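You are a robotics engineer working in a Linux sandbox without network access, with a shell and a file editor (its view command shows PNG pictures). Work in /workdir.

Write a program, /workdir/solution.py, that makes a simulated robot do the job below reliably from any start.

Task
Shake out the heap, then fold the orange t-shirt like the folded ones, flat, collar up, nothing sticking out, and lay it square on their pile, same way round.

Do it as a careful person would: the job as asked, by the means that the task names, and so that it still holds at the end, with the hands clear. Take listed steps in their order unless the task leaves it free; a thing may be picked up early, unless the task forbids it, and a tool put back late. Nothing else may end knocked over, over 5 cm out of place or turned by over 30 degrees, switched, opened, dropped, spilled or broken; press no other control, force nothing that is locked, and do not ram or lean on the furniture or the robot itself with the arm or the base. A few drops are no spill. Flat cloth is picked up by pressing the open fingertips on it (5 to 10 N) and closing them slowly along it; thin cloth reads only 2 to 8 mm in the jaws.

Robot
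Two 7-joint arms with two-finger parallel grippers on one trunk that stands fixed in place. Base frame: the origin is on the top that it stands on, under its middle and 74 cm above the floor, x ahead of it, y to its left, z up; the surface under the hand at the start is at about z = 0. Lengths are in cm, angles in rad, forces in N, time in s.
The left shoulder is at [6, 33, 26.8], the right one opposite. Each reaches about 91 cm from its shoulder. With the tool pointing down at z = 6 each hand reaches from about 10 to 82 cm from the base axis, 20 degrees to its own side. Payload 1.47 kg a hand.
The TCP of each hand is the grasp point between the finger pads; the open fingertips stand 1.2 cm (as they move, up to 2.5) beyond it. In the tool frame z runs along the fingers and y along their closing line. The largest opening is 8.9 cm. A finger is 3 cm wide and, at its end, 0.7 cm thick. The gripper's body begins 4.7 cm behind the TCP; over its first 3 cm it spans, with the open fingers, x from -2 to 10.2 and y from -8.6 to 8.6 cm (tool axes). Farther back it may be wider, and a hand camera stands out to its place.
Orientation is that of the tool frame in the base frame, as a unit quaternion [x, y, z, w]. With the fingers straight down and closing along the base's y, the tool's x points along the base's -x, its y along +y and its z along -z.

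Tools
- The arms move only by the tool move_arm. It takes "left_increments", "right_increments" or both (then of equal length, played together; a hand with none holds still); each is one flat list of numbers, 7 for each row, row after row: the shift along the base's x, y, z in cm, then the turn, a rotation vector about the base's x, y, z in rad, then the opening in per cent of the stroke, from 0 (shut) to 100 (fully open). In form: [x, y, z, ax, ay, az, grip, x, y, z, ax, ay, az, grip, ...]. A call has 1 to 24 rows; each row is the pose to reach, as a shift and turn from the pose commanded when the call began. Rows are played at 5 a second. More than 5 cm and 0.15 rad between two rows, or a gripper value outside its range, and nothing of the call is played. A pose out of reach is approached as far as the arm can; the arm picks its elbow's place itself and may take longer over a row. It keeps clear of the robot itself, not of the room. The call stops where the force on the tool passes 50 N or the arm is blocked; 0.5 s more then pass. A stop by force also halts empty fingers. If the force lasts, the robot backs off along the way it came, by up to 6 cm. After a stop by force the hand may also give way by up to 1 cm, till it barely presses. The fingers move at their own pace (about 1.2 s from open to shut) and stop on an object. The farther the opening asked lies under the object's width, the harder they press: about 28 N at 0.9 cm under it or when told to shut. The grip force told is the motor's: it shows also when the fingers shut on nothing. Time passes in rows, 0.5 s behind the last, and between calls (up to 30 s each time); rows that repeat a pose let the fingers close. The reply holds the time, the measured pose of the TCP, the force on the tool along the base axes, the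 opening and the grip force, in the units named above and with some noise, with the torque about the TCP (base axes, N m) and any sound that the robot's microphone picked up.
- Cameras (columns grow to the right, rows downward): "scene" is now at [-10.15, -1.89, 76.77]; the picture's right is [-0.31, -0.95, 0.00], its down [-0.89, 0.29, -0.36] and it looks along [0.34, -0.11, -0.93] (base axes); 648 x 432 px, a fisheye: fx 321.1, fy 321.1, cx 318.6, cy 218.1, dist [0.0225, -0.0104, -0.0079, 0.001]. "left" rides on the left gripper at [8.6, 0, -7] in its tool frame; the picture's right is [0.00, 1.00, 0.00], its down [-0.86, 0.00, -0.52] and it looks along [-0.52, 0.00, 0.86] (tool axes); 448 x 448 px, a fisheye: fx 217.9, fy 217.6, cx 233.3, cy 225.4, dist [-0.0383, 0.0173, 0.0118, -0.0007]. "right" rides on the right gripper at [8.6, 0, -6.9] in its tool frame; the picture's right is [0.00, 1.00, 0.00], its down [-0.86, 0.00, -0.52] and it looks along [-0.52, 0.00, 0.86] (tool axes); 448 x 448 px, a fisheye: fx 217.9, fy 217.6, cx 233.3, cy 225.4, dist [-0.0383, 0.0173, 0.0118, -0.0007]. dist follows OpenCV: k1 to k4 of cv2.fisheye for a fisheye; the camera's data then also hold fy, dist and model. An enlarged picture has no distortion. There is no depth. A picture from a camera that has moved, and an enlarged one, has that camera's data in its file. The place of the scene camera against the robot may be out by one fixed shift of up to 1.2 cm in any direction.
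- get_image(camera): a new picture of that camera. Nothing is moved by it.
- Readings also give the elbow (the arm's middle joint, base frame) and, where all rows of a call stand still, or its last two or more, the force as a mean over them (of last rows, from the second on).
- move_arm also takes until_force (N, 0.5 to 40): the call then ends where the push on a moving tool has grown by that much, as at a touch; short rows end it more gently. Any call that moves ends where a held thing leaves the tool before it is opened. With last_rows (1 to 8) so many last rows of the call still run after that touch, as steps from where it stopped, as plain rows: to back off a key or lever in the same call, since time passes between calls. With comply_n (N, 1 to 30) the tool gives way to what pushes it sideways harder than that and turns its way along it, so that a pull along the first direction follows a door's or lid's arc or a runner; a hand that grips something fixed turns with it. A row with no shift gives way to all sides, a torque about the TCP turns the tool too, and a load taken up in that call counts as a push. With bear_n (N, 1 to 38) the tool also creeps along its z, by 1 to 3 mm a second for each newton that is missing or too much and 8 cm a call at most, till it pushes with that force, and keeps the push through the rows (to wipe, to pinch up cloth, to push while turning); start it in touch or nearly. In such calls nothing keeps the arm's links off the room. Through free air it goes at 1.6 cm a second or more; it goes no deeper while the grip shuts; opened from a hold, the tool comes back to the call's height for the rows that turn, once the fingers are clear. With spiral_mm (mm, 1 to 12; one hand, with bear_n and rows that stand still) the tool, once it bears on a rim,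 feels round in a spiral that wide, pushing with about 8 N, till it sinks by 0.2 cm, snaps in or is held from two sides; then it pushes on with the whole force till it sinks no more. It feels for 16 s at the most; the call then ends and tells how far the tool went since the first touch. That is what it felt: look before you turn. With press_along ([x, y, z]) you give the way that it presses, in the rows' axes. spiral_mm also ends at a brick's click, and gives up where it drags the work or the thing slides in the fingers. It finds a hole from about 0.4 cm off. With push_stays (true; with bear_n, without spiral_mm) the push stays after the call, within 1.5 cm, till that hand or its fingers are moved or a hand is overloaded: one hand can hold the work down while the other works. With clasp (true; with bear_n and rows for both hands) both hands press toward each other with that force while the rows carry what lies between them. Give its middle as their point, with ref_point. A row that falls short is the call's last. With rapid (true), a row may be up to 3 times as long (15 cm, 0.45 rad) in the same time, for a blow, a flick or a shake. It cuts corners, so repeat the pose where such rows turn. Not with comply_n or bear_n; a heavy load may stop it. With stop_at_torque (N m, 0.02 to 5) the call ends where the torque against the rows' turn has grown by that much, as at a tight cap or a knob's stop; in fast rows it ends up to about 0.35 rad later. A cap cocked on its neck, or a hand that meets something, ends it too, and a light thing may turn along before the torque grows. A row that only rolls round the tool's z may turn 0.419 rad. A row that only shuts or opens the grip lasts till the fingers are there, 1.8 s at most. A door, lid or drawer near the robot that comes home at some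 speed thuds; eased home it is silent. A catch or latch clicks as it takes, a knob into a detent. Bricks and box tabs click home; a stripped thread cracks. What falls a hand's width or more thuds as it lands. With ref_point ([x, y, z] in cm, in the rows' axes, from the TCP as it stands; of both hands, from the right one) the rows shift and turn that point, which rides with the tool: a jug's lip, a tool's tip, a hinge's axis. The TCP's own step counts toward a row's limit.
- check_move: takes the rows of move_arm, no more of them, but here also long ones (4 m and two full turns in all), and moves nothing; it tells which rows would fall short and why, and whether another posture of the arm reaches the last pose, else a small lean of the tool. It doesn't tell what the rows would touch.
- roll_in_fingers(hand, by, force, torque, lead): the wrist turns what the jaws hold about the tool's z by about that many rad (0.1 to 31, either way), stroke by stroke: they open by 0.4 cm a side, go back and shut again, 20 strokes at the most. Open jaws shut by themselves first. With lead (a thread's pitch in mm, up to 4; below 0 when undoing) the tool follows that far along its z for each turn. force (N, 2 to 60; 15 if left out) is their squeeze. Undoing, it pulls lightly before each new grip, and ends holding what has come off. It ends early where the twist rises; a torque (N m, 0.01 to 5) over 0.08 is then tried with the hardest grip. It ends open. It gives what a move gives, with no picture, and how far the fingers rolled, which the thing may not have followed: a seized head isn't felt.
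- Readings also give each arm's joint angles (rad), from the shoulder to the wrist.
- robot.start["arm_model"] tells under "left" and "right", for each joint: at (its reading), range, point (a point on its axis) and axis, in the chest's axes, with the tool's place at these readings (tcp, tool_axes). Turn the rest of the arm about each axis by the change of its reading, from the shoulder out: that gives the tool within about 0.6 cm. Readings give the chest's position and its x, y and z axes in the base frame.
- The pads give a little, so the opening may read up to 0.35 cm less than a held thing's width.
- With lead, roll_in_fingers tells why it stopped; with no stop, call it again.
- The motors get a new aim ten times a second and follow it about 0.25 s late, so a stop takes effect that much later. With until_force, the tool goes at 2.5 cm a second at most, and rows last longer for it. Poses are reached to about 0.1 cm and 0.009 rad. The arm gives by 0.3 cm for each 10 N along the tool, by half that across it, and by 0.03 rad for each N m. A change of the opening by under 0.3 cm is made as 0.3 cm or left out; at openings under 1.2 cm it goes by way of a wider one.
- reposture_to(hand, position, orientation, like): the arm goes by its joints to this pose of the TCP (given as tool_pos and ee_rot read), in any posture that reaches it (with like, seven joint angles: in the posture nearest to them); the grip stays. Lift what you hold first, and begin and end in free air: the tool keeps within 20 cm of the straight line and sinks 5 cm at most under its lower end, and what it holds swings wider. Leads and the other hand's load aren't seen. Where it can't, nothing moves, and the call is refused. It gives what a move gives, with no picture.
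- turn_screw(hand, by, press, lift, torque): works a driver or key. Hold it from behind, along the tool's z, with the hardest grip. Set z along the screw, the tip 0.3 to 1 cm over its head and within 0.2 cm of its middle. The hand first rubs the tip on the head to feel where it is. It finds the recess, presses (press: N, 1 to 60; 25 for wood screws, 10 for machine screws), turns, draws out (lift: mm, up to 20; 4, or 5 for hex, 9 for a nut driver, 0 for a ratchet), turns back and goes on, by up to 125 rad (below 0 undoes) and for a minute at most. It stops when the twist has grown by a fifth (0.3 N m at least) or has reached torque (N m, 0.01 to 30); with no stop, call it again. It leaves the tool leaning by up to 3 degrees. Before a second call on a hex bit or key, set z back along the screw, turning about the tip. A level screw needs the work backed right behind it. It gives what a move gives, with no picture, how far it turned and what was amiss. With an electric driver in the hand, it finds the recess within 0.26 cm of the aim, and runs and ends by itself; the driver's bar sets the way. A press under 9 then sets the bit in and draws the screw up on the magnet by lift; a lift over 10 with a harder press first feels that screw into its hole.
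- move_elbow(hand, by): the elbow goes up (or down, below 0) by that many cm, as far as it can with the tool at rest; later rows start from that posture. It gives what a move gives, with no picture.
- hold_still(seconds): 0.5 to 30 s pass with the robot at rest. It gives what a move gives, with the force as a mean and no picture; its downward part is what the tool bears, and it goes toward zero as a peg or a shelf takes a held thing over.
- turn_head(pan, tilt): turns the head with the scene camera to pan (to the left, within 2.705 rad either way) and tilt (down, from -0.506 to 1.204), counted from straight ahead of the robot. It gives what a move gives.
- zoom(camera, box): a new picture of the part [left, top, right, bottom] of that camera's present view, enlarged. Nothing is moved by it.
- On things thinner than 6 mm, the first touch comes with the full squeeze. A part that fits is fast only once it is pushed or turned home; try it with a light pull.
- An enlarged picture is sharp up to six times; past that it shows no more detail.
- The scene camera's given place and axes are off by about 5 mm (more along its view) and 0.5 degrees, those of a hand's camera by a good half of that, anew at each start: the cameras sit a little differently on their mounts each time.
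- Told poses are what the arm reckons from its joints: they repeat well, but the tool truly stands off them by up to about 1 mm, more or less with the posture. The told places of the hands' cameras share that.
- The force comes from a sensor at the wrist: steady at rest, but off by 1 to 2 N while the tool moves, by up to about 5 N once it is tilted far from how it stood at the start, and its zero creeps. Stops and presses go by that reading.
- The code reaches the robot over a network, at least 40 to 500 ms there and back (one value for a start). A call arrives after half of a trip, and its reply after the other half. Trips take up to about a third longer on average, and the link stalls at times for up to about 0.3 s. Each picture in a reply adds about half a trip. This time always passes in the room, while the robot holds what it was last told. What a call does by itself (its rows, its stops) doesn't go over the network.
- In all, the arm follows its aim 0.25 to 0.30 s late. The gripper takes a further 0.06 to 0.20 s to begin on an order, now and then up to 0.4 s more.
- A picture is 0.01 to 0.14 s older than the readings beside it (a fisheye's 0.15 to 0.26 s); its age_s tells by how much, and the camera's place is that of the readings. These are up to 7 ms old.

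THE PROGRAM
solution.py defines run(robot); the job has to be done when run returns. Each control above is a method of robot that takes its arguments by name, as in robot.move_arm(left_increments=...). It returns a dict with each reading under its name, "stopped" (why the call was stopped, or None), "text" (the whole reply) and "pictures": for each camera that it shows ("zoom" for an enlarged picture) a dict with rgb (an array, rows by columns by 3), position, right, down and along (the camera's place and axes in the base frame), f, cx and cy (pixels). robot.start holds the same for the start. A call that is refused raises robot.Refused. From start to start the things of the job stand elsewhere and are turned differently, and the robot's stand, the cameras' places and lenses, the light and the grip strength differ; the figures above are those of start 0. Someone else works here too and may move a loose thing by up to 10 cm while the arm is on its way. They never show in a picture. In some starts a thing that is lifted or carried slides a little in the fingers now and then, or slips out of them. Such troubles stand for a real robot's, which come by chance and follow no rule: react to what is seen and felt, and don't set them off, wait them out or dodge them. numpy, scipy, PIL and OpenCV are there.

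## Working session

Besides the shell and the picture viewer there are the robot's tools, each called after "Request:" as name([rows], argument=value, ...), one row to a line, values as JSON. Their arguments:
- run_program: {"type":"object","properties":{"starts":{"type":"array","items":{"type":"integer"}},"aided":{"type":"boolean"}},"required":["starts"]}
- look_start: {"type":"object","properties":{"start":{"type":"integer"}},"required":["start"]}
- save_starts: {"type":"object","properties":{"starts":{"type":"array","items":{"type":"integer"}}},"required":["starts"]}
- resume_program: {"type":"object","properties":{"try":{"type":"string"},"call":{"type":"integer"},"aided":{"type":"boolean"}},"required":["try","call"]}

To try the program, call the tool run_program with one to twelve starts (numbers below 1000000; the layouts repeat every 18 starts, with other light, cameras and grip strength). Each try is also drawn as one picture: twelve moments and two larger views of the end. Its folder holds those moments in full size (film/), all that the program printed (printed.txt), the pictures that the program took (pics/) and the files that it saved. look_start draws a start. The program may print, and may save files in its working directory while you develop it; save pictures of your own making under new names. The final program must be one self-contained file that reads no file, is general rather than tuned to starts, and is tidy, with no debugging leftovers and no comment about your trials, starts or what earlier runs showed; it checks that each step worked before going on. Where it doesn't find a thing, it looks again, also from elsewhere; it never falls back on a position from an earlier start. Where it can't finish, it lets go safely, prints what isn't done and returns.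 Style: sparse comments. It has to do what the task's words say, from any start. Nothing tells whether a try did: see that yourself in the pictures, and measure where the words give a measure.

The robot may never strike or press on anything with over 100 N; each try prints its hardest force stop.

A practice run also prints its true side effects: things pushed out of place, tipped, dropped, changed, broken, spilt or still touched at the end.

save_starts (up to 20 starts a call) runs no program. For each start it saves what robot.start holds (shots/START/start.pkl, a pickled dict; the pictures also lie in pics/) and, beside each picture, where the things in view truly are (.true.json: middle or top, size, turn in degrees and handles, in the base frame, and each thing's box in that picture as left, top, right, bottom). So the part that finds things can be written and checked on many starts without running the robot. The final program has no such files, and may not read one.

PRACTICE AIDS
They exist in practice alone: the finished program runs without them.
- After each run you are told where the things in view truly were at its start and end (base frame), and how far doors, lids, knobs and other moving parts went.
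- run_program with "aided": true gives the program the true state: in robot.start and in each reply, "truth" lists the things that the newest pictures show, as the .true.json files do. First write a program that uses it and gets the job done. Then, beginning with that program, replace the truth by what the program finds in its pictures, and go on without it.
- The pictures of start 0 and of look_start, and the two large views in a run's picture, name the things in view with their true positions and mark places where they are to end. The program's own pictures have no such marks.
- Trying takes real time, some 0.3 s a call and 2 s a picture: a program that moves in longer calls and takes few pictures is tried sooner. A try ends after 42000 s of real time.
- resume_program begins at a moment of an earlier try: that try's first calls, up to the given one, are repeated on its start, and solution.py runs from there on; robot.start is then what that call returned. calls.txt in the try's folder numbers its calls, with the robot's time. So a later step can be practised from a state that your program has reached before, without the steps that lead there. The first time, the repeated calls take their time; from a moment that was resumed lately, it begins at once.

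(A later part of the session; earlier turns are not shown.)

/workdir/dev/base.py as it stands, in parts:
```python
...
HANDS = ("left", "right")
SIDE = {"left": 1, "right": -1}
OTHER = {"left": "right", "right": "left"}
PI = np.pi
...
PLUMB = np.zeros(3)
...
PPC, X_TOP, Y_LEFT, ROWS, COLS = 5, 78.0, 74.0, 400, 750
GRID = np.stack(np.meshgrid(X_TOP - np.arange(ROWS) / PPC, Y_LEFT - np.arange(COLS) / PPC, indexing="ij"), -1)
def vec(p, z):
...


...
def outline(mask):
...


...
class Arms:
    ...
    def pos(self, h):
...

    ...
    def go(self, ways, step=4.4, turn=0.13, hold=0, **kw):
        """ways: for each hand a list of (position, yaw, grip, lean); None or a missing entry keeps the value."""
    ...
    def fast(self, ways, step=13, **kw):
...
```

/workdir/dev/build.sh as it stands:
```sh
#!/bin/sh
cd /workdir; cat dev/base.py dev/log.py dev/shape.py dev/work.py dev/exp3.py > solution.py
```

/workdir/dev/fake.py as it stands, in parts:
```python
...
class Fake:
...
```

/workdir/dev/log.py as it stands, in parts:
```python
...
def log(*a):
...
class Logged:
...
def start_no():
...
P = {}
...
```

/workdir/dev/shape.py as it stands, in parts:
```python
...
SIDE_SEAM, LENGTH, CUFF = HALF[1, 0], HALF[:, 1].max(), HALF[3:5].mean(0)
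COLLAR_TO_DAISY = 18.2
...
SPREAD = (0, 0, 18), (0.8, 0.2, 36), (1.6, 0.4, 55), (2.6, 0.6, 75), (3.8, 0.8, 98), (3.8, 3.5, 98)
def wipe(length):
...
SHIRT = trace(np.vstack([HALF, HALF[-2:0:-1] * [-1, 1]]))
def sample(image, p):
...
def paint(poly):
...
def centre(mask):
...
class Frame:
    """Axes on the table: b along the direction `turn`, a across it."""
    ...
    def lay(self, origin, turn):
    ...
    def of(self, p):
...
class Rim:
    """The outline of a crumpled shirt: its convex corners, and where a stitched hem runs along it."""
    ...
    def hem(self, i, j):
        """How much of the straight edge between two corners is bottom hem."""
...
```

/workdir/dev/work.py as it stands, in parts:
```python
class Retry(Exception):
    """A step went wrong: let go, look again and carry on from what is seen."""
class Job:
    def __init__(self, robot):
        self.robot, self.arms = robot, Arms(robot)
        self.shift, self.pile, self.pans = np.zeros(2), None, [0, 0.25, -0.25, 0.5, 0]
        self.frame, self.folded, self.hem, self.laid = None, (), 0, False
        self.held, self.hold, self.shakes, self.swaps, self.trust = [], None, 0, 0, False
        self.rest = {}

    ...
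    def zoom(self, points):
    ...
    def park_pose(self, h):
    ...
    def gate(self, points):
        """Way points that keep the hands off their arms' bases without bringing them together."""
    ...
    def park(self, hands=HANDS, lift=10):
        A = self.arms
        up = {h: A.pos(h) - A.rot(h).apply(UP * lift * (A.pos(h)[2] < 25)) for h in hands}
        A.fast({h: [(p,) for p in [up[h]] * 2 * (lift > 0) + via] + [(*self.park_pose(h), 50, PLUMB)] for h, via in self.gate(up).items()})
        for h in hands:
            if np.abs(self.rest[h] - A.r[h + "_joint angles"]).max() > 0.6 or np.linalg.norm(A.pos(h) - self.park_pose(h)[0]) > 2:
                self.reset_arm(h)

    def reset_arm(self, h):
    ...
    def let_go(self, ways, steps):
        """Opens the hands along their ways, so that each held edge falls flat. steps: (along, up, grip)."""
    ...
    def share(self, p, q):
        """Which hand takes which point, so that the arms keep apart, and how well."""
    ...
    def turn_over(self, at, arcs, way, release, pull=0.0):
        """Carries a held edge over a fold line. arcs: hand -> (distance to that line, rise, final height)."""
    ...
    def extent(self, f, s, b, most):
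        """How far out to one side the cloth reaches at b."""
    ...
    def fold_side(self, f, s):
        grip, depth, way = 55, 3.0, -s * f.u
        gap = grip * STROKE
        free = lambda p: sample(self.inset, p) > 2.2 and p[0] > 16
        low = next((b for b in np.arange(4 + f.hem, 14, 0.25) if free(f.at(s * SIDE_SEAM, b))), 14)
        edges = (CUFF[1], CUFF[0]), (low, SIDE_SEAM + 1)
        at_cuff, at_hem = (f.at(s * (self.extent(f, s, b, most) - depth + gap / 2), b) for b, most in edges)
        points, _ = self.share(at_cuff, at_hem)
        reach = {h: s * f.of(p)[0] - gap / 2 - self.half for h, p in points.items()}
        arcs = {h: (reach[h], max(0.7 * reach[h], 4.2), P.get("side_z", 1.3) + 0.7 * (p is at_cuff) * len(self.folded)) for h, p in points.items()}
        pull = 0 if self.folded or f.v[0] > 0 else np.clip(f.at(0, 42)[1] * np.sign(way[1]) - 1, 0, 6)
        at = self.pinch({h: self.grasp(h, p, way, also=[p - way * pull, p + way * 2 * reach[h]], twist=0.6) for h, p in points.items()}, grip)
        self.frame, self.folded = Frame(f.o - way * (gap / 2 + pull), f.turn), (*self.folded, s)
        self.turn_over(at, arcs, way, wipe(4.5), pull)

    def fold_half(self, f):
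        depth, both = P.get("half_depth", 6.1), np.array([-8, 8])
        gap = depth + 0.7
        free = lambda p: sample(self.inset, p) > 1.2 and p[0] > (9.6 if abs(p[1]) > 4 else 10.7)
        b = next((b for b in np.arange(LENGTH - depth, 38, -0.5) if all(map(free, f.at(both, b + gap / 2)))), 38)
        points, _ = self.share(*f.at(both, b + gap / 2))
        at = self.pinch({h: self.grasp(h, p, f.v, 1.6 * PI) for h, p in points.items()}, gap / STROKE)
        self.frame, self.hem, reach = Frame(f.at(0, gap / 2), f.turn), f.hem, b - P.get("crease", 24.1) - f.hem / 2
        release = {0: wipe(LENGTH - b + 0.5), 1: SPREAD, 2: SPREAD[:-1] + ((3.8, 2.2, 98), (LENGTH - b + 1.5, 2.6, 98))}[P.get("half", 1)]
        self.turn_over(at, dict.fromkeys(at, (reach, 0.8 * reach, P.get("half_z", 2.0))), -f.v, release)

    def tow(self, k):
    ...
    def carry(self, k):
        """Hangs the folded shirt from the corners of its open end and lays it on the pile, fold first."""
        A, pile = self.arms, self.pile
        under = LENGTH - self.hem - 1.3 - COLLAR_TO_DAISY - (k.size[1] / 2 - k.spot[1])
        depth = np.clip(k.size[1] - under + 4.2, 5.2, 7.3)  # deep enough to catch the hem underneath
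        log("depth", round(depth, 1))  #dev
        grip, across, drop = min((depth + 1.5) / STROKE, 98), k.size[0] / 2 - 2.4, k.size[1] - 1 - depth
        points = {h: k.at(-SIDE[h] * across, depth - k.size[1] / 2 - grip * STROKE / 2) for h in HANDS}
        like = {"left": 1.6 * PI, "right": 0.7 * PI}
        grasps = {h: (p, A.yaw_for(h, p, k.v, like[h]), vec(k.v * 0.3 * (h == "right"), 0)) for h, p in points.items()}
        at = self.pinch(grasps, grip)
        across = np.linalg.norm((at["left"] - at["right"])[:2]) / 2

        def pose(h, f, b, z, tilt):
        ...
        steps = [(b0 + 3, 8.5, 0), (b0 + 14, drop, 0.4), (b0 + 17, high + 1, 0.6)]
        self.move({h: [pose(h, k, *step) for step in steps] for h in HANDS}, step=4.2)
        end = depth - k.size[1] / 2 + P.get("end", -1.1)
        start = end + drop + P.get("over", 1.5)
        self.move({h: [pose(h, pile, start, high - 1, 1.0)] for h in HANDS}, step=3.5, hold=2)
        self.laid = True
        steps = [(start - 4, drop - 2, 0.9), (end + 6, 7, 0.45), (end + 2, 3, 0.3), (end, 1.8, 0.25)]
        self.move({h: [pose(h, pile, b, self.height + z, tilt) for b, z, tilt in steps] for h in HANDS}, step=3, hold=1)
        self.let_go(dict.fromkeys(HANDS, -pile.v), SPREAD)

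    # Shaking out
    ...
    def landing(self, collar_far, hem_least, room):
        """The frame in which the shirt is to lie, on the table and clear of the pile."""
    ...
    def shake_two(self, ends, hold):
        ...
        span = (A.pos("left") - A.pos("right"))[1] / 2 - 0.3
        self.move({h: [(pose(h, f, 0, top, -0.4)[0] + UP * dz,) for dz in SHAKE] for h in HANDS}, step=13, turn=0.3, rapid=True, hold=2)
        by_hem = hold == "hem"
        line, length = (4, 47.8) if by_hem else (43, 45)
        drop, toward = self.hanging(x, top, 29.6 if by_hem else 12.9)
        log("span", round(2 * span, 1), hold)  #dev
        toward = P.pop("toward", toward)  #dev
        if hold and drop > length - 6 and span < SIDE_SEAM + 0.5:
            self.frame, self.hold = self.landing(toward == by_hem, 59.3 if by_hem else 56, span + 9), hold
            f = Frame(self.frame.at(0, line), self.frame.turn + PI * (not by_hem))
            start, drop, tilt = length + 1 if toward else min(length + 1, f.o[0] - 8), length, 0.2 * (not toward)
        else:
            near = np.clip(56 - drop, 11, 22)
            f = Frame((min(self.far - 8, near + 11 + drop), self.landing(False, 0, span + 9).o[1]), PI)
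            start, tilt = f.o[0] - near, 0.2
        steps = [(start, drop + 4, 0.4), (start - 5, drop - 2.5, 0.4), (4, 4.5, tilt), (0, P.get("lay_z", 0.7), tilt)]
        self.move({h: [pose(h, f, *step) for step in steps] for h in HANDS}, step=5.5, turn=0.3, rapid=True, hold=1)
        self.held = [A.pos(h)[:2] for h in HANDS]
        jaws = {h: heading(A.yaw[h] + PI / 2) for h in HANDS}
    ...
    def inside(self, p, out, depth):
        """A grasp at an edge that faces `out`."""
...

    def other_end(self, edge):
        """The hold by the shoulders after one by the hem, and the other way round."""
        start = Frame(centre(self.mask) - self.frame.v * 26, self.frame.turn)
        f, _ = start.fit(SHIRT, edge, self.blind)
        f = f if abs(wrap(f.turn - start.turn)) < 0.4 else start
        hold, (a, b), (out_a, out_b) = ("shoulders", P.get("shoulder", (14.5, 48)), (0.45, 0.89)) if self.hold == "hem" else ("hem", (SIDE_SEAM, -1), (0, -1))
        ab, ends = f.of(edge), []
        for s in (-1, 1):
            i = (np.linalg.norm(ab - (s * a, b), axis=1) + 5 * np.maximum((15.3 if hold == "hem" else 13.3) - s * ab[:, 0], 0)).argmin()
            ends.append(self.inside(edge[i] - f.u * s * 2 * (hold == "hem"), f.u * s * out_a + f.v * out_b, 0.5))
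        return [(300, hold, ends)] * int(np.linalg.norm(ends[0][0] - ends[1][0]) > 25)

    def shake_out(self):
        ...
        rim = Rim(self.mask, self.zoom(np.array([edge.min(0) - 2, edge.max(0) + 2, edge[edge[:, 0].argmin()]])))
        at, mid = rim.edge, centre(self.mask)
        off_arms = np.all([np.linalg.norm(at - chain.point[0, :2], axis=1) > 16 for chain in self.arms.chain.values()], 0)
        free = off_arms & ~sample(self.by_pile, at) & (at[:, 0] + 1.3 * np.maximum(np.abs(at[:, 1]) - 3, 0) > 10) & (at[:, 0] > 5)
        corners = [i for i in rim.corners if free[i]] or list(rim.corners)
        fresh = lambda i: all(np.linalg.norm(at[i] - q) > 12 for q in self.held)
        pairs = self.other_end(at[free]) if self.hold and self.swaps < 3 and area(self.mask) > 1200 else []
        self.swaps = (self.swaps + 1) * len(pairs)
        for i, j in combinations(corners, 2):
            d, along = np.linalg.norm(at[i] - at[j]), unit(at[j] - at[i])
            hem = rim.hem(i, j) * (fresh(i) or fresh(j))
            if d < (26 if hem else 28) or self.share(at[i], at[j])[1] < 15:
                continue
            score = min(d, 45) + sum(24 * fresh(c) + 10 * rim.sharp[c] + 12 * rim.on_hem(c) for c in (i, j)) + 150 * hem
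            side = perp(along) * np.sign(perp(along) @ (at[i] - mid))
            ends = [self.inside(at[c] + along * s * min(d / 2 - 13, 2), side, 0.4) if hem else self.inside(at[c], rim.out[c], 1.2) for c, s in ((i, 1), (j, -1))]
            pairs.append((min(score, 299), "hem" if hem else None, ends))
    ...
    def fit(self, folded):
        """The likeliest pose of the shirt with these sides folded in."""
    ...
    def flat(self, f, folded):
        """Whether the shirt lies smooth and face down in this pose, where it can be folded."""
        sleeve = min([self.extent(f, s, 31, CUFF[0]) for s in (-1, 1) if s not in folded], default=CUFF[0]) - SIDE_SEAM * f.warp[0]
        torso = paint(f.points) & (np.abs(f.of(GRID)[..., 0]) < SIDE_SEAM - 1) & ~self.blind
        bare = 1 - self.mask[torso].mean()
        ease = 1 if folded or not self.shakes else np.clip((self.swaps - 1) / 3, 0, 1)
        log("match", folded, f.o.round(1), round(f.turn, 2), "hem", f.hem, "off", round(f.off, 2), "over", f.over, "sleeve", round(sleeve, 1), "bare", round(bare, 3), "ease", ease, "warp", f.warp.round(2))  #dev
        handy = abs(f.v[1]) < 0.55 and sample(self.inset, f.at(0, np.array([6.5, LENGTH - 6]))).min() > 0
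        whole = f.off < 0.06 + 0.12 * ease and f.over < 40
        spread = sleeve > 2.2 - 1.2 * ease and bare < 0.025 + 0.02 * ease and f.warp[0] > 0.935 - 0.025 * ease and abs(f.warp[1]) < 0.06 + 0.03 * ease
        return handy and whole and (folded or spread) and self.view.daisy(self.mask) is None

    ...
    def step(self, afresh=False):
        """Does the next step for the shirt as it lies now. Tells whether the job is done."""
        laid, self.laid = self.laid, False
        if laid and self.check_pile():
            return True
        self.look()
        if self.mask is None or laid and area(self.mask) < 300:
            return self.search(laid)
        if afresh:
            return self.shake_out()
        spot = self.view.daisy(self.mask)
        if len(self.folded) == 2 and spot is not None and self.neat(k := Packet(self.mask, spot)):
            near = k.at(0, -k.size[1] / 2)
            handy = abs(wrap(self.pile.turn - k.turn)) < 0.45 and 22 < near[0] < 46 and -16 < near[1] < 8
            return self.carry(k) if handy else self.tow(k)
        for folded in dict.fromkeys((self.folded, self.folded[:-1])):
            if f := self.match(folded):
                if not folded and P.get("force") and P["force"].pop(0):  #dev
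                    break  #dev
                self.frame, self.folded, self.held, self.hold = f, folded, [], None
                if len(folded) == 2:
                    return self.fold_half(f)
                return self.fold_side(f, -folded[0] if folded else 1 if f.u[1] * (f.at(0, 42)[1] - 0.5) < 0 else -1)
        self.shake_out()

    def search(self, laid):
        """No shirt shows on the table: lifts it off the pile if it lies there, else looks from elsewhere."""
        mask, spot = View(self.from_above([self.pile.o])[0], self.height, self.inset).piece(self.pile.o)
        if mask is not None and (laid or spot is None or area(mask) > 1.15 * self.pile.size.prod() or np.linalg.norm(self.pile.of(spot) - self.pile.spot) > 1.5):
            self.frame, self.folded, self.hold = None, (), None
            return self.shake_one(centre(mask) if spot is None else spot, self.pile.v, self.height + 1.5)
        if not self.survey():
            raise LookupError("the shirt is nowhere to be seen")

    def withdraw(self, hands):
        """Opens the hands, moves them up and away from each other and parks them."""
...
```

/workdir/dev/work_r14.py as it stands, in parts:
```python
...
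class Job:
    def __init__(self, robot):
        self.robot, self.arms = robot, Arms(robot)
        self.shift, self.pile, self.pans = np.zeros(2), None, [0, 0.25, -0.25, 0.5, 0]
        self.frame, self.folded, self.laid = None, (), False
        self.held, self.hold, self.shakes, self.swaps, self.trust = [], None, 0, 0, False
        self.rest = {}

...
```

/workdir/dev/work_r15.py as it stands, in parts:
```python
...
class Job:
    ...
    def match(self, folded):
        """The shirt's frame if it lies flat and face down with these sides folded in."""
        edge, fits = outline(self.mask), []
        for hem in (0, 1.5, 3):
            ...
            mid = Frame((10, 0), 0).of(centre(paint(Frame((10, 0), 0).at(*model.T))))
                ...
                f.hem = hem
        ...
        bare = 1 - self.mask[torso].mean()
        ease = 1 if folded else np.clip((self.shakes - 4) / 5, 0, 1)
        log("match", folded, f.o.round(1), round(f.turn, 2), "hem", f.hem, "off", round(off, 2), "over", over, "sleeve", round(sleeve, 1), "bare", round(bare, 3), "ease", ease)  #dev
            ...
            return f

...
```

```bash
cd /workdir; python3 - <<'E'
s=open('dev/work.py').read()
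def rep(a,b,n=1):
    global s
    assert s.count(a)==n,(a,s.count(a))
    s=s.replace(a,b)
rep("self.extent(f, s, 31, CUFF[0]) for s in (-1, 1) if s not in folded]","self.extent(f, s, 35, CUFF[0]) for s in (-1, 1) if s not in folded]")
rep("np.clip((self.swaps - 1) / 3, 0, 1)","np.clip((self.shakes - 4) / 5, 0, 1)")
rep("sleeve > 2.2 - 1.2 * ease","sleeve > 2.7 - 0.7 * ease")
rep('''        edges = (CUFF[1], CUFF[0]), (low, SIDE_SEAM + 1)
''','''        high = np.interp(self.extent(f, s, 35, CUFF[0]), (22, 25), (P.get("high", 38.5), CUFF[1]))  # a tucked sleeve is held near the shoulder
        edges = (high, CUFF[0]), (low, SIDE_SEAM + 1)
''')
rep('''        points, _ = self.share(at_cuff, at_hem)
''','''        points, _ = self.share(at_cuff, at_hem)
        if P.get("swap"):  #dev
            points = {h: points[OTHER[h]] for h in HANDS}  #dev
''')
rep('''        self.frame, self.folded = Frame(f.o - way * (gap / 2 + pull), f.turn), (*self.folded, s)
''','''        f.lay(f.o - way * (gap / 2 + pull), f.turn)
        self.folded += (s,)
''')
rep('''        self.frame, self.hem, reach = Frame(f.at(0, gap / 2), f.turn), f.hem, b - P.get("crease", 24.1) - f.hem / 2
        release = {0: wipe(LENGTH - b + 0.5), 1: SPREAD, 2: SPREAD[:-1] + ((3.8, 2.2, 98), (LENGTH - b + 1.5, 2.6, 98))}[P.get("half", 1)]
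        self.turn_over(at, dict.fromkeys(at, (reach, 0.8 * reach, P.get("half_z", 2.0))), -f.v, release)
''','''        f.lay(f.at(0, gap / 2), f.turn)
        reach = b - P.get("crease", 24.1) - f.hem / 2
        self.turn_over(at, dict.fromkeys(at, (reach, 0.8 * reach, P.get("half_z", 2.0))), -f.v, SPREAD)
''')
rep('''        under = LENGTH - self.hem - 1.3 - COLLAR_TO_DAISY - (k.size[1] / 2 - k.spot[1])
        depth = np.clip(k.size[1] - under + 4.2, 5.2, 7.3)  # deep enough to catch the hem underneath
''','''        to_fold = k.size[1] / 2 - k.spot[1]
        upper, under = to_fold + COLLAR_TO_DAISY, LENGTH - self.frame.hem - 1.3 - COLLAR_TO_DAISY - to_fold
        depth = np.clip(max(k.size[1] - upper + 5, k.size[1] - under + 4.2), 5.2, 7.3)  # deep enough to catch both layers
''')
rep("self.frame, self.folded, self.hem, self.laid = None, (), 0, False","self.frame, self.folded, self.laid = None, (), False")
rep('''        self.let_go(dict.fromkeys(HANDS, -pile.v), SPREAD)
''','''        self.let_go(dict.fromkeys(HANDS, -pile.v), SPREAD + P.get("back", ((-3, 10, 98),)))
''')
rep('''        A.fast({h: [(p,) for p in [up[h]] * 2 * (lift > 0) + via] + [(*self.park_pose(h), 50, PLUMB)] for h, via in self.gate(up).items()})
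''','''        home = lambda h: [(*self.park_pose(h), 50, PLUMB)]
        if not A.fast({h: [(p,) for p in [up[h]] * 2 * (lift > 0) + via] + home(h) for h, via in self.gate(up).items()}):
            A.go({h: [(A.pos(h) + (4, 12 * SIDE[h], 4),)] for h in hands})
            A.fast({h: home(h) for h in hands})
''')
a=s.index('    def other_end(self, edge):'); b=s.index('        for i, j in combinations(corners, 2):')
s=s[:a]+'''    def other_end(self, f, edge):
        """The hold by the shoulders after one by the hem, else by the hem."""
        hold, (a, b), (out_a, out_b) = ("shoulders", P.get("shoulder", (14.5, 47)), (0.45, 0.89)) if self.hold == "hem" else ("hem", (SIDE_SEAM, f.hem - 1), (0, -1))
        ab, ends = f.of(edge), []
        for s in (-1, 1):
            i = (np.linalg.norm(ab - (s * a, b), axis=1) + 5 * np.maximum((15 if hold == "hem" else 13.3) - s * ab[:, 0], 0)).argmin()
            ends.append(self.inside(edge[i] - f.u * s * 2 * (hold == "hem"), f.u * s * out_a + f.v * out_b, 0.5))
        return [(300, hold, ends)] * int(np.linalg.norm(ends[0][0] - ends[1][0]) > 25)

    def shake_out(self, f=None):
        """Takes the shirt by its hem if that shows, by its shoulders next, else by the corners that promise to open it most."""
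        edge = outline(self.mask)
        rim = Rim(self.mask, self.zoom(np.array([edge.min(0) - 2, edge.max(0) + 2, edge[edge[:, 0].argmin()]])))
        at, mid = rim.edge, centre(self.mask)
        off_arms = np.all([np.linalg.norm(at - chain.point[0, :2], axis=1) > 16 for chain in self.arms.chain.values()], 0)
        free = off_arms & ~sample(self.by_pile, at) & (at[:, 0] + 1.3 * np.maximum(np.abs(at[:, 1]) - 3, 0) > 10) & (at[:, 0] > 5)
        corners = [i for i in rim.corners if free[i]] or list(rim.corners)
        fresh = lambda i: all(np.linalg.norm(at[i] - q) > 12 for q in self.held)
        open_ = f is not None and f.off < 0.25 and f.over < 15 and f.warp[0] > 0.83
        pairs = self.other_end(f, at[free]) if open_ and self.swaps < 4 else []
        self.swaps = (self.swaps + 1) * len(pairs)
'''+s[b:]
a=s.index('        for folded in dict.fromkeys((self.folded, self.folded[:-1])):'); b=s.index('    def search(self, laid):')
s=s[:a]+'''        for folded in dict.fromkeys((self.folded, self.folded[:-1])):
            if self.flat(f := self.fit(folded), folded):
                if not folded and P.get("force") and P["force"].pop(0):  #dev
                    break  #dev
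                self.frame, self.folded, self.held, self.hold, self.shakes = f, folded, [], None, min(self.shakes, 1)
                if len(folded) == 2:
                    return self.fold_half(f)
                return self.fold_side(f, -folded[0] if folded else 1 if f.u[1] * (f.at(0, 42)[1] - 0.5) < 0 else -1)
        self.shake_out(None if folded else f)

'''+s[b:]
rep('''            self.frame, self.hold = self.landing(toward == by_hem, 59.3 if by_hem else 56, span + 9), hold
            f = Frame(self.frame.at(0, line), self.frame.turn + PI * (not by_hem))
''','''            goal, self.hold = self.landing(toward == by_hem, 59.3 if by_hem else 56, span + 9), hold
            f = Frame(goal.at(0, line), goal.turn + PI * (not by_hem))
''')
open('dev/work.py','w').write(s)
E
cat > dev/exp4.py <<'E'


LIFT = 4.0


def dry(J):
    A = J.arms

    def pinch(grasps, grip, z=0.0):
        above = {h: vec(p, z + 12) for h, (p, _, _) in grasps.items()}
        via = J.gate(above)
        log("  grasps", {h: (g[0].round(1).tolist(), round(g[1], 2), g[2].round(2).tolist()) for h, g in grasps.items()})
        if not A.fast({h: [(q, yaw, grip, lean) for q in via[h] + [above[h]]] for h, (_, yaw, lean) in grasps.items()}, hold=1):
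            raise Retry("a hand did not get there")
        if not A.go({h: [(vec(p, LIFT),)] for h, (p, _, lean) in grasps.items()}, step=4.4):
            raise Retry("a hand did not get down")
        return {h: A.pos(h) for h in grasps}
    J.pinch = pinch
    A.holds = lambda h: True


def run(robot):
    k = start_no()
    J = Job(Logged(robot))
    for h in HANDS:
        J.reset_arm(h)
    dry(J)
    J.far, J.half = 66, 10.5
    J.inset = 66 - GRID[..., 0]
    J.by_pile = J.blind = np.zeros((ROWS, COLS), bool)
    rng = np.random.default_rng(k)
    t0 = time.time()
    n = 0
    while time.time() - t0 < 1100:
        n += 1
        try:
            if k in CARRY:
                o, turn = [((37.2, 43.6), 0.0), ((37.2, 43.6), 0.15), ((37.2, 43.6), -0.2), ((42.8, 39.5), -0.1), ((39.2, 34.9), -0.07), ((35, 45), 0.0)][n % 6]
                P["back"] = [((-3, 10, 98),), (), ((-6, 12, 98),)][CARRY.index(k)]
                J.pile, J.height = Frame(o, turn), 7.0
                pk = Frame((40, -5), turn - 0.23)
                pk.size, pk.spot = np.array([21, 24.7]), np.array([0, 5.2])
                J.frame = Frame((0, 0), 0)
                J.frame.hem = 0
                tag = f"carry {o} {turn} back {P['back']}"
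                log("TRY", tag)
                J.carry(pk)
            else:
                far = rng.random() < 0.8
                s = int(rng.choice([-1, 1, 1])) if far else int(rng.choice([-1, 1]))
                turn = rng.uniform(-0.26, 0.08) if far else PI + rng.uniform(-0.1, 0.1)
                o = (rng.uniform(7, 13), rng.uniform(-5, 1)) if far else (rng.uniform(59, 64), rng.uniform(-6, 1))
                sleeve = rng.choice([21.5, 21.5, 23.5, 25.2])
                for swap in (0, 1) if far else (0,):
                    f = Frame(o, turn)
                    f.hem = 2
                    J.mask = paint(f.at(np.clip(SHIRT[:, 0], -sleeve, sleeve), SHIRT[:, 1]))
                    P["swap"] = swap
                    J.folded = (-s,) if (s == 1) == far else ()
                    tag = f"side far={far} s={s} o={np.round(o, 1)} turn={turn:.2f} sleeve={sleeve} swap={swap}"
                    log("TRY", tag)
                    try:
                        J.fold_side(f, s)
                        log("RES ok", tag)
                    except Retry as e:
                        log("RES", e, tag)
                        J.withdraw(HANDS)
                continue
            log("RES ok", tag)
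        except (Retry, robot.Refused) as e:
            log("RES", type(e).__name__, e, tag)
            try:
                J.withdraw(HANDS)
            except robot.Refused as e:
                log("withdraw refused")


CARRY = [0, 2, 3]
E
cat dev/build.sh; cat dev/fake2.py; cp solution.py dev/solution_prev.py; cat dev/base.py dev/log.py dev/shape.py dev/work.py dev/exp3.py dev/exp4.py > solution.py; python3 -c "import ast;ast.parse(open('/workdir/solution.py').read())"; sed -n 1,60p dev/dry.py
```

```text
#!/bin/sh
cd /workdir; cat dev/base.py dev/log.py dev/shape.py dev/work.py dev/exp3.py > solution.py
"""Dry run of single ops with the stand-in robot: reach and row limits."""
import sys,re
src=open('/workdir/dev/fake.py').read().replace('S.run(Fake())','')
exec(src)
S.dev_look=lambda *a:None
J=S.Job(S.Logged(Fake()))
for h in S.HANDS: J.reset_arm(h)
J.survey(); J.look(); J.register=lambda pts:dict.fromkeys(pts,0)
def attempt(name,fn):
    S.log('==',name)
    try: fn()
    except S.Retry as e: S.log('RETRY',e); J.recover()
far=J.far=float(sys.argv[2])
for faces in (True,False):
    J.hanging=lambda x,top,below=0:(48,faces)
    for ends in ([(np.array([far-8,10.]),np.array([0,1.])),(np.array([far-40,8.]),np.array([0,1.]))],
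                 [(np.array([12,14.]),np.array([-1,0.])),(np.array([12,-18.]),np.array([-1,0.]))],
                 [(np.array([far-2,12.]),np.array([1,0.])),(np.array([far-2,-20.]),np.array([1,0.]))]):
        attempt(f'hem {faces} {ends[0][0]}',lambda:J.shake_two(ends,'hem'))
    for cf in (True,False):
        J.frame=f=J.landing(cf,59.3,25); J.hold='hem'; J.mask=S.paint(f.at(*S.SHIRT.T))&(J.inset>0.5)
        (_,hold,ends),=J.other_end(S.outline(J.mask))
        attempt(f'shoulders {faces} far={cf} {np.round([e[0] for e in ends],1).tolist()}',lambda:J.shake_two(ends,hold))
J.hanging=lambda x,top,below=0:(30,False)
attempt('nonhem',lambda:J.shake_two([(np.array([36,10.]),np.array([0,1.])),(np.array([40,-44.]),np.array([0.5,-.85]))],None))
attempt('one',lambda:J.shake_one(np.array([28,-18.]),np.array([-.7,.7])))
attempt('one pile',lambda:J.shake_one(J.pile.at(0,4),J.pile.v,5))
for f in (J.landing(True,59.3,25),J.landing(False,59.3,25),J.landing(False,56,25)):
  for cut in (99,18.3):
    f.hem=0; J.mask=S.paint(f.at(np.clip(S.SHIRT[:,0],-cut,cut),S.SHIRT[:,1])); J.folded=()
    for s_ in (1,-1): attempt(f'side {f.o} {f.turn:.2f} {s_} {cut}',lambda:J.fold_side(f,s_))
  attempt('half',lambda:J.fold_half(f))
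  k=S.Packet(S.paint(f.at(np.array([-10.5,10.5,10.5,-10.5]),np.array([0,0,24,24]))),f.at(0,17))
  attempt('tow',lambda:J.tow(k))
k.lay((42,-6),-0.3); attempt('carry',lambda:J.carry(k))
k.spot[1]=9; attempt('carry deep',lambda:J.carry(k))
attempt('recover',J.recover)


def run(robot):
    global touch_height
    J = Job(Logged(robot))
    k = start_no()
    try:
        J.begin()
        J.look()
        f = J.match(())
        th = touch_height
        touch_height = lambda g, l: th(g, l) + 3
        A = J.arms
        A.holds = lambda h: A.grip[h] == 0
        J.register = lambda pts: {h: np.zeros(2) for h in pts}
        go = A.go

        def safe(ways, **kw):
            kw.pop("bear_n", None)
            if "until_force" in kw:
                return True
            return go(ways, **kw)
        A.go = safe
        play = A.play
        A.play = lambda rows, **kw: play({h: [(vec(p, max(p[2], 3)), *r) for p, *r in seq] for h, seq in rows.items()}, **kw)
        globals()["dev_snap"] = globals()["dev_zoom"] = lambda *a: None

        def attempt(fn, *a):
            log("==", fn.__name__)
            try:
                fn(*a)
            except Retry as e:
                log("RETRY", e)
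                A.go({h: [(None, None, 50)] for h in HANDS})
                J.park()

        def packet(o, t):
            p = Packet.__new__(Packet)
            Frame.__init__(p, o, t)
            p.size = np.array([20.8, 24.2])
            return p

        def folds(f):
            J.mask = paint(f.at(*SHIRT.T))
            s = 1 if f.u[1] > 0 else -1
            J.folded = ()
            attempt(J.fold_side, f, s)
            J.folded = (s,)
            J.mask = paint(J.frame.at(*SHIRT.T))
            attempt(J.fold_side, J.frame, -s)
            attempt(J.fold_half, J.frame)
            attempt(J.swing_round, packet(J.frame.at(0, 12), J.frame.turn))
            attempt(J.stack, packet(np.array([min(J.far - 7, 52) - 9.5, -7]), J.pile.turn))

        if k % 36 < 18 and f:
            folds(f)
        else:
            J.hanging = lambda x, top: (47.0, False)
            J.mask = paint(Frame((60, -5), PI).at(*SHIRT.T))
            y = min(-3, J.pile.o[1] - 40.7)
```

```bash
cd /workdir; sed -i 's/^LIFT = 4.0/LIFT = 5.0/' dev/exp4.py; cat dev/base.py dev/log.py dev/shape.py dev/work.py dev/exp3.py dev/exp4.py > solution.py; sed -n 1,54p dev/fake.py; cat > /tmp/f4.py <<'E'
import sys
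src=open('/workdir/dev/fake.py').read().replace('S.run(Fake())','')
exec(src)
import time
t=[0]
class T:
    @staticmethod
    def time():
        t[0]+=5; return t[0]
S.time=T
S.run(Fake())
E
cd dev; for k in 0 5; do python3 /tmp/f4.py $k 2>&1 | tail -5; grep RES /tmp/dry_start$k/log.txt | head -8; done
```

```text
"""Dry run: a stand-in robot that checks row limits and reach, with still pictures."""
import sys, pickle, json, os, importlib.util, numpy as np
from scipy.spatial.transform import Rotation as Rot
K=int(sys.argv[1]); k=K%18; os.makedirs(f'/tmp/dry_start{K}',exist_ok=True)
s=pickle.load(open(f'/workdir/shots/{k}/start.pkl','rb')); s['truth']=json.load(open(f'/workdir/shots/{k}/pics/000_scene.true.json'))['things']
os.chdir(f'/tmp/dry_start{K}')
spec=importlib.util.spec_from_file_location('sol','/workdir/solution.py'); S=importlib.util.module_from_spec(spec); spec.loader.exec_module(S)
t=s['truth'][0]; c=np.array(t['own_corners'])[:,:2]; FAR=float(sys.argv[2]) if len(sys.argv)>2 else max(c[:2,0].max()+2,58)
SH=S.paint(S.Frame(c[:2].mean(0),S.angle(S.perp(c[0]-c[1]))).at(*S.SHIRT.T)) if t['lies_open']>.9 else np.linalg.norm(S.GRID-t['centre'][:2],axis=-1)<10
class Fake:
    class Refused(Exception): pass
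    def __init__(f):
        f.start=s; f.s={a:b for a,b in s.items() if a!='pictures'}; f.s['text']=''
        f.ch={h:S.Chain(s['arm_model'][h],np.array(s['chest position'])) for h in S.HANDS}
    def out(f,**k): return {**f.s,'pictures':{},**k}
    def turn_head(f,**k): return f.out()
    def hold_still(f,**k): return f.out()
    def render(f,pos,right,down,along,fl,n):
        v,u=np.mgrid[:n[0],:n[1]]; u=(u-n[1]/2)/fl; v=(v-n[0]/2)/fl; r=np.hypot(u,v)+1e-9; fish=fl<400; q=np.sin(r)/r if fish else 1+0*r; d=(np.cos(r) if fish else 1+0*r)[...,None]*along+(u*q)[...,None]*right+(v*q)[...,None]*down
        hit=lambda z:(pos+d*((z-pos[2])/np.minimum(d[...,2],-1e-3))[...,None])[...,:2]
        img=np.zeros((*n,3),np.uint8); img[:]=(120,70,40); p=hit(0)
        img[(p[...,0]<FAR)&(np.abs(p[...,1]-2)<63)]=(170,140,100)
        img[S.sample(SH,p)]=(170,85,55)
        t=s['truth'][1]; F=S.Frame(t['centre'][:2],np.radians(t['yaw']-90))
        for z in (1,2,3.1): img[(np.abs(F.of(hit(z)))<[10.75,12.2]).all(-1)]=(170,85,55)
        img[np.linalg.norm(F.of(hit(4.1))-[0,6],axis=-1)<2.6]=(220,215,200)
        return dict(model='fisheye' if fish else None,dist=[0]*4,rgb=img,position=list(pos),right=list(right),down=list(down),along=list(along),f=fl,cx=n[1]/2,cy=n[0]/2)
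    def scene(f,fl,n): return f.render(np.array([-9,0,77.4]),np.array([0,-1.,0]),np.array([-.89,0,-.4555]),np.array([.4555,0,-.89]),fl,n)
    def get_image(f,camera):
        if camera=='scene': return f.out(pictures={camera:f.scene(321,(432,648))})
        R=Rot.from_quat(f.s[camera+'_ee_rot'])
        return f.out(pictures={camera:f.render(f.s[camera+'_tool_pos']+R.apply([8.6,0,-7]),R.apply([0,1,0]),R.apply([-.857,0,-.516]),R.apply([-.516,0,.857]),218,(448,448))})
    def zoom(f,camera,box): return f.out(pictures={'zoom':f.scene(430,(648,648))})
    def put(f,h,p,r,q):
        q,e=f.ch[h].solve(np.array(p),r,q)
        f.s[h+'_tool_pos']=list(p); f.s[h+'_ee_rot']=list(r.as_quat()); f.s[h+'_joint angles']=list(q); return e
    def reposture_to(f,hand,position,orientation,like):
        f.put(hand,position,Rot.from_quat(orientation),like); return f.out()
    def move_arm(f,rapid=False,**k):
        t=''
        for h in S.HANDS:
            if h+'_increments' not in k: continue
            rows=np.array(k[h+'_increments']).reshape(-1,7); assert len(rows)<=24; rows=rows[:2] if 'until_force' in k else rows
            p0,r0=np.array(f.s[h+'_tool_pos']),Rot.from_quat(f.s[h+'_ee_rot']); pp,pr=np.zeros(3),Rot.identity()
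            for i,w in enumerate(rows):
                r=Rot.from_rotvec(w[3:6]); m=3 if rapid else 1
                assert np.linalg.norm(w[:3]-pp)<=5*m and (r*pr.inv()).magnitude()<=0.15*m and 0<=w[6]<=100,(h,i,w)
                pp,pr=w[:3],r
                e=f.put(h,p0+w[:3],r*r0,f.s[h+'_joint angles'])
                if e>0.5: t=f'REACH {h} row {i} err {e:.1f} q {np.round(f.s[h+"_joint angles"],1)}'
            f.s[h+'_opening']=max(0.3,round(w[6]*0.0888,2))
        f.s['clock']+=0.2*len(rows)+0.6
        return f.out(text=t)
S.run(Fake())
RES ok carry (37.2, 43.6) 0.15 back ((-3, 10, 98),)
RES ok carry (37.2, 43.6) -0.2 back ((-3, 10, 98),)
RES ok carry (42.8, 39.5) -0.1 back ((-3, 10, 98),)
RES ok carry (39.2, 34.9) -0.07 back ((-3, 10, 98),)
RES ok carry (35, 45) 0.0 back ((-3, 10, 98),)
RES ok carry (37.2, 43.6) 0.0 back ((-3, 10, 98),)
RES ok carry (37.2, 43.6) 0.15 back ((-3, 10, 98),)
RES ok carry (37.2, 43.6) -0.2 back ((-3, 10, 98),)
RES ok side far=False s=-1 o=[60.4 -5.6] turn=3.14 sleeve=25.2 swap=0
RES ok side far=True s=1 o=[7.3 1. ] turn=-0.24 sleeve=21.5 swap=0
RES ok side far=True s=1 o=[7.3 1. ] turn=-0.24 sleeve=21.5 swap=1
RES ok side far=True s=1 o=[12.8  0.4] turn=-0.11 sleeve=21.5 swap=0
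RES ok side far=True s=1 o=[12.8  0.4] turn=-0.11 sleeve=21.5 swap=1
RES ok side far=False s=-1 o=[62.4 -5.6] turn=3.14 sleeve=21.5 swap=0
RES ok side far=True s=1 o=[ 7.4 -0.9] turn=0.04 sleeve=21.5 swap=0
RES ok side far=True s=1 o=[ 7.4 -0.9] turn=0.04 sleeve=21.5 swap=1
```

Request:
run_program(starts=[0,2,3,5,7,8,9,11,12,13,15,18])

```text
start 0: the program ran to its end; ended at 366 s after 106 calls; force stops 0; side effects: none; picture: runs/016_start0/film.png
truly, at the start (base frame, cm): orange t-shirt middle [31.7, -3.8, 0.2], its own corners (two of the hem, then the upper outer ends) [[57.4, 14.8, 0.2], [57.9, -21.7, 0.3], [19.4, -31.5, 0.3], [18.6, 23.4, 0.3]], the middle of its top edge [9.3, -4.2, 0.2], 100% lying open; folded orange t-shirt middle [45.2, 37.6, 3.1], turned 78.0 degrees; folded orange t-shirt middle [44.5, 39.0, 1.0], turned 75.0 degrees
truly, at the end (base frame, cm): orange t-shirt middle [31.7, -3.8, 0.2], its own corners (two of the hem, then the upper outer ends) [[57.4, 14.8, 0.2], [57.9, -21.7, 0.3], [19.4, -31.5, 0.3], [18.6, 23.4, 0.3]], the middle of its top edge [9.3, -4.2, 0.2], 100% lying open; folded orange t-shirt middle [45.2, 37.6, 3.1], turned 78.0 degrees; folded orange t-shirt middle [44.5, 39.0, 1.0], turned 75.0 degrees

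start 2: the program ran to its end; ended at 351 s after 116 calls; force stops 0; side effects: none; picture: runs/016_start2/film.png
truly, at the start (base frame, cm): orange t-shirt middle [37.4, -2.9, 0.2], its own corners (two of the hem, then the upper outer ends) [[64.1, 14.2, 0.2], [62.5, -22.2, 0.2], [23.5, -29.7, 0.3], [25.9, 25.1, 0.3]], the middle of its top edge [15.0, -1.9, 0.2], 100% lying open; folded orange t-shirt middle [43.9, 39.9, 3.1], turned 76.0 degrees; folded orange t-shirt middle [43.1, 41.2, 1.0], turned 74.0 degrees
truly, at the end (base frame, cm): orange t-shirt middle [37.4, -2.9, 0.2], its own corners (two of the hem, then the upper outer ends) [[64.1, 14.2, 0.2], [62.5, -22.2, 0.2], [23.5, -29.7, 0.3], [25.9, 25.1, 0.3]], the middle of its top edge [15.0, -1.9, 0.2], 100% lying open; folded orange t-shirt middle [43.9, 39.9, 3.1], turned 76.0 degrees; folded orange t-shirt middle [43.1, 41.2, 1.0], turned 74.0 degrees

start 3: the program ran to its end; ended at 373 s after 118 calls; force stops 0; side effects: none; picture: runs/016_start3/film.png
truly, at the start (base frame, cm): orange t-shirt middle [37.1, -2.2, 0.2], its own corners (two of the hem, then the upper outer ends) [[63.2, 15.8, 0.2], [62.9, -20.7, 0.3], [24.2, -29.5, 0.3], [24.7, 25.4, 0.3]], the middle of its top edge [14.7, -2.0, 0.2], 100% lying open; folded orange t-shirt middle [46.5, 38.9, 3.1], turned 80.0 degrees; folded orange t-shirt middle [45.7, 40.5, 1.0], turned 77.0 degrees
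truly, at the end (base frame, cm): orange t-shirt middle [37.1, -2.2, 0.2], its own corners (two of the hem, then the upper outer ends) [[63.2, 15.8, 0.2], [62.9, -20.7, 0.3], [24.2, -29.5, 0.3], [24.7, 25.4, 0.3]], the middle of its top edge [14.7, -2.0, 0.2], 100% lying open; folded orange t-shirt middle [46.5, 38.9, 3.1], turned 80.0 degrees; folded orange t-shirt middle [45.7, 40.5, 1.0], turned 77.0 degrees

start 5: the program ran to its end; ended at 347 s after 145 calls; force stops 0; side effects: none; picture: runs/016_start5/film.png
truly, at the start (base frame, cm): orange t-shirt middle [35.3, -2.4, 0.2], its own corners (two of the hem, then the upper outer ends) [[61.1, 16.0, 0.2], [61.4, -20.5, 0.3], [22.8, -29.9, 0.3], [22.4, 24.9, 0.3]], the middle of its top edge [12.9, -2.6, 0.2], 100% lying open; folded orange t-shirt middle [47.3, 39.7, 3.1], turned 93.0 degrees; folded orange t-shirt middle [46.2, 40.2, 1.0], turned 91.0 degrees
truly, at the end (base frame, cm): orange t-shirt middle [35.3, -2.4, 0.2], its own corners (two of the hem, then the upper outer ends) [[61.1, 16.0, 0.2], [61.4, -20.5, 0.3], [22.8, -29.9, 0.3], [22.4, 24.9, 0.3]], the middle of its top edge [12.9, -2.6, 0.2], 100% lying open; folded orange t-shirt middle [47.3, 39.7, 3.1], turned 93.0 degrees; folded orange t-shirt middle [46.2, 40.2, 1.0], turned 91.0 degrees

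start 7: the program ran to its end; ended at 348 s after 137 calls; force stops 0; side effects: none; picture: runs/016_start7/film.png
truly, at the start (base frame, cm): orange t-shirt middle [36.7, -4.5, 0.2], its own corners (two of the hem, then the upper outer ends) [[60.9, 16.1, 0.2], [64.2, -20.3, 0.3], [26.6, -33.0, 0.3], [21.5, 21.7, 0.3]], the middle of its top edge [14.4, -6.6, 0.2], 100% lying open; folded orange t-shirt middle [45.3, 38.7, 3.1], turned 100.0 degrees; folded orange t-shirt middle [44.0, 38.6, 1.0], turned 97.0 degrees
truly, at the end (base frame, cm): orange t-shirt middle [36.7, -4.5, 0.2], its own corners (two of the hem, then the upper outer ends) [[60.9, 16.1, 0.2], [64.2, -20.3, 0.3], [26.6, -33.0, 0.3], [21.5, 21.7, 0.3]], the middle of its top edge [14.4, -6.6, 0.2], 100% lying open; folded orange t-shirt middle [45.3, 38.7, 3.1], turned 100.0 degrees; folded orange t-shirt middle [44.0, 38.6, 1.0], turned 97.0 degrees

start 8: the program ran to its end; ended at 354 s after 145 calls; force stops 0; side effects: none; picture: runs/016_start8/film.png
truly, at the start (base frame, cm): orange t-shirt middle [32.5, -5.9, 0.2], its own corners (two of the hem, then the upper outer ends) [[59.8, 10.3, 0.2], [57.0, -26.1, 0.3], [17.8, -32.4, 0.3], [21.9, 22.4, 0.3]], the middle of its top edge [10.2, -4.3, 0.2], 100% lying open; folded orange t-shirt middle [42.0, 38.6, 3.1], turned 90.0 degrees; folded orange t-shirt middle [41.1, 39.5, 1.0], turned 87.0 degrees
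truly, at the end (base frame, cm): orange t-shirt middle [32.5, -5.9, 0.2], its own corners (two of the hem, then the upper outer ends) [[59.8, 10.3, 0.2], [57.0, -26.1, 0.3], [17.8, -32.4, 0.3], [21.9, 22.4, 0.3]], the middle of its top edge [10.2, -4.3, 0.2], 100% lying open; folded orange t-shirt middle [42.0, 38.6, 3.1], turned 90.0 degrees; folded orange t-shirt middle [41.1, 39.5, 1.0], turned 87.0 degrees

start 9: the program ran to its end; ended at 390 s after 161 calls; force stops 0; side effects: none; picture: runs/016_start9/film.png
truly, at the start (base frame, cm): orange t-shirt middle [36.0, -4.8, 0.2], its own corners (two of the hem, then the upper outer ends) [[63.0, 11.9, 0.2], [60.9, -24.5, 0.3], [21.7, -31.4, 0.3], [24.9, 23.4, 0.3]], the middle of its top edge [13.6, -3.5, 0.2], 100% lying open; folded orange t-shirt middle [46.0, 38.7, 3.1], turned 73.0 degrees; folded orange t-shirt middle [45.3, 39.8, 1.0], turned 71.0 degrees
truly, at the end (base frame, cm): orange t-shirt middle [36.0, -4.8, 0.2], its own corners (two of the hem, then the upper outer ends) [[63.0, 11.9, 0.2], [60.9, -24.5, 0.3], [21.7, -31.4, 0.3], [24.9, 23.4, 0.3]], the middle of its top edge [13.6, -3.5, 0.2], 100% lying open; folded orange t-shirt middle [46.0, 38.7, 3.1], turned 73.0 degrees; folded orange t-shirt middle [45.3, 39.8, 1.0], turned 71.0 degrees

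start 11: the program ran to its end; ended at 372 s after 146 calls; force stops 0; side effects: none; picture: runs/016_start11/film.png
truly, at the start (base frame, cm): orange t-shirt middle [37.5, -4.9, 0.2], its own corners (two of the hem, then the upper outer ends) [[63.7, 13.1, 0.2], [63.3, -23.4, 0.3], [24.5, -32.2, 0.3], [25.1, 22.7, 0.3]], the middle of its top edge [15.1, -4.7, 0.2], 100% lying open; folded orange t-shirt middle [47.6, 37.0, 3.1], turned 89.0 degrees; folded orange t-shirt middle [46.7, 37.9, 1.0], turned 87.0 degrees
truly, at the end (base frame, cm): orange t-shirt middle [37.5, -4.9, 0.2], its own corners (two of the hem, then the upper outer ends) [[63.7, 13.1, 0.2], [63.3, -23.4, 0.3], [24.5, -32.2, 0.3], [25.1, 22.7, 0.3]], the middle of its top edge [15.1, -4.7, 0.2], 100% lying open; folded orange t-shirt middle [47.6, 37.0, 3.1], turned 89.0 degrees; folded orange t-shirt middle [46.7, 37.9, 1.0], turned 87.0 degrees

start 12: the program ran to its end; ended at 358 s after 136 calls; force stops 0; side effects: none; picture: runs/016_start12/film.png
truly, at the start (base frame, cm): orange t-shirt middle [36.5, -2.5, 0.2], its own corners (two of the hem, then the upper outer ends) [[61.8, 16.6, 0.2], [63.1, -19.9, 0.3], [24.8, -30.4, 0.3], [22.9, 24.4, 0.3]], the middle of its top edge [14.1, -3.3, 0.2], 100% lying open; folded orange t-shirt middle [46.7, 37.0, 3.1], turned 89.0 degrees; folded orange t-shirt middle [45.7, 37.9, 1.0], turned 87.0 degrees
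truly, at the end (base frame, cm): orange t-shirt middle [36.5, -2.5, 0.2], its own corners (two of the hem, then the upper outer ends) [[61.8, 16.6, 0.2], [63.1, -19.9, 0.3], [24.8, -30.4, 0.3], [22.9, 24.4, 0.3]], the middle of its top edge [14.1, -3.3, 0.2], 100% lying open; folded orange t-shirt middle [46.7, 37.0, 3.1], turned 89.0 degrees; folded orange t-shirt middle [45.7, 37.9, 1.0], turned 87.0 degrees

start 13: the program ran to its end; ended at 357 s after 154 calls; force stops 0; side effects: none; picture: runs/016_start13/film.png
truly, at the start (base frame, cm): orange t-shirt middle [35.8, -4.7, 0.2], its own corners (two of the hem, then the upper outer ends) [[62.8, 12.0, 0.2], [60.6, -24.5, 0.3], [21.4, -31.3, 0.3], [24.8, 23.5, 0.3]], the middle of its top edge [13.4, -3.3, 0.2], 100% lying open; folded orange t-shirt middle [46.6, 39.8, 3.1], turned 83.0 degrees; folded orange t-shirt middle [45.8, 41.3, 1.0], turned 80.0 degrees
truly, at the end (base frame, cm): orange t-shirt middle [35.8, -4.7, 0.2], its own corners (two of the hem, then the upper outer ends) [[62.8, 12.0, 0.2], [60.6, -24.5, 0.3], [21.4, -31.3, 0.3], [24.8, 23.5, 0.3]], the middle of its top edge [13.4, -3.3, 0.2], 100% lying open; folded orange t-shirt middle [46.6, 39.8, 3.1], turned 83.0 degrees; folded orange t-shirt middle [45.8, 41.3, 1.0], turned 80.0 degrees

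start 15: the program ran to its end; ended at 369 s after 158 calls; force stops 0; side effects: none; picture: runs/016_start15/film.png
truly, at the start (base frame, cm): orange t-shirt middle [35.4, -2.7, 0.2], its own corners (two of the hem, then the upper outer ends) [[61.3, 15.6, 0.2], [61.5, -20.8, 0.3], [22.8, -30.2, 0.3], [22.6, 24.7, 0.3]], the middle of its top edge [13.0, -2.8, 0.2], 100% lying open; folded orange t-shirt middle [47.0, 37.6, 3.1], turned 98.0 degrees; folded orange t-shirt middle [45.6, 37.6, 1.0], turned 95.0 degrees
truly, at the end (base frame, cm): orange t-shirt middle [35.4, -2.7, 0.2], its own corners (two of the hem, then the upper outer ends) [[61.3, 15.6, 0.2], [61.5, -20.8, 0.3], [22.8, -30.2, 0.3], [22.6, 24.7, 0.3]], the middle of its top edge [13.0, -2.8, 0.2], 100% lying open; folded orange t-shirt middle [47.0, 37.6, 3.1], turned 98.0 degrees; folded orange t-shirt middle [45.6, 37.6, 1.0], turned 95.0 degrees

start 18: the program ran to its end; ended at 352 s after 136 calls; force stops 0; side effects: none; picture: runs/016_start18/film.png
truly, at the start (base frame, cm): orange t-shirt middle [31.7, -3.8, 0.2], its own corners (two of the hem, then the upper outer ends) [[57.4, 14.8, 0.2], [57.9, -21.7, 0.3], [19.4, -31.5, 0.3], [18.6, 23.4, 0.3]], the middle of its top edge [9.3, -4.2, 0.2], 100% lying open; folded orange t-shirt middle [45.2, 37.6, 3.1], turned 78.0 degrees; folded orange t-shirt middle [44.5, 39.0, 1.0], turned 75.0 degrees
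truly, at the end (base frame, cm): orange t-shirt middle [31.7, -3.8, 0.2], its own corners (two of the hem, then the upper outer ends) [[57.4, 14.8, 0.2], [57.9, -21.7, 0.3], [19.4, -31.5, 0.3], [18.6, 23.4, 0.3]], the middle of its top edge [9.3, -4.2, 0.2], 100% lying open; folded orange t-shirt middle [45.2, 37.6, 3.1], turned 78.0 degrees; folded orange t-shirt middle [44.5, 39.0, 1.0], turned 75.0 degrees
```

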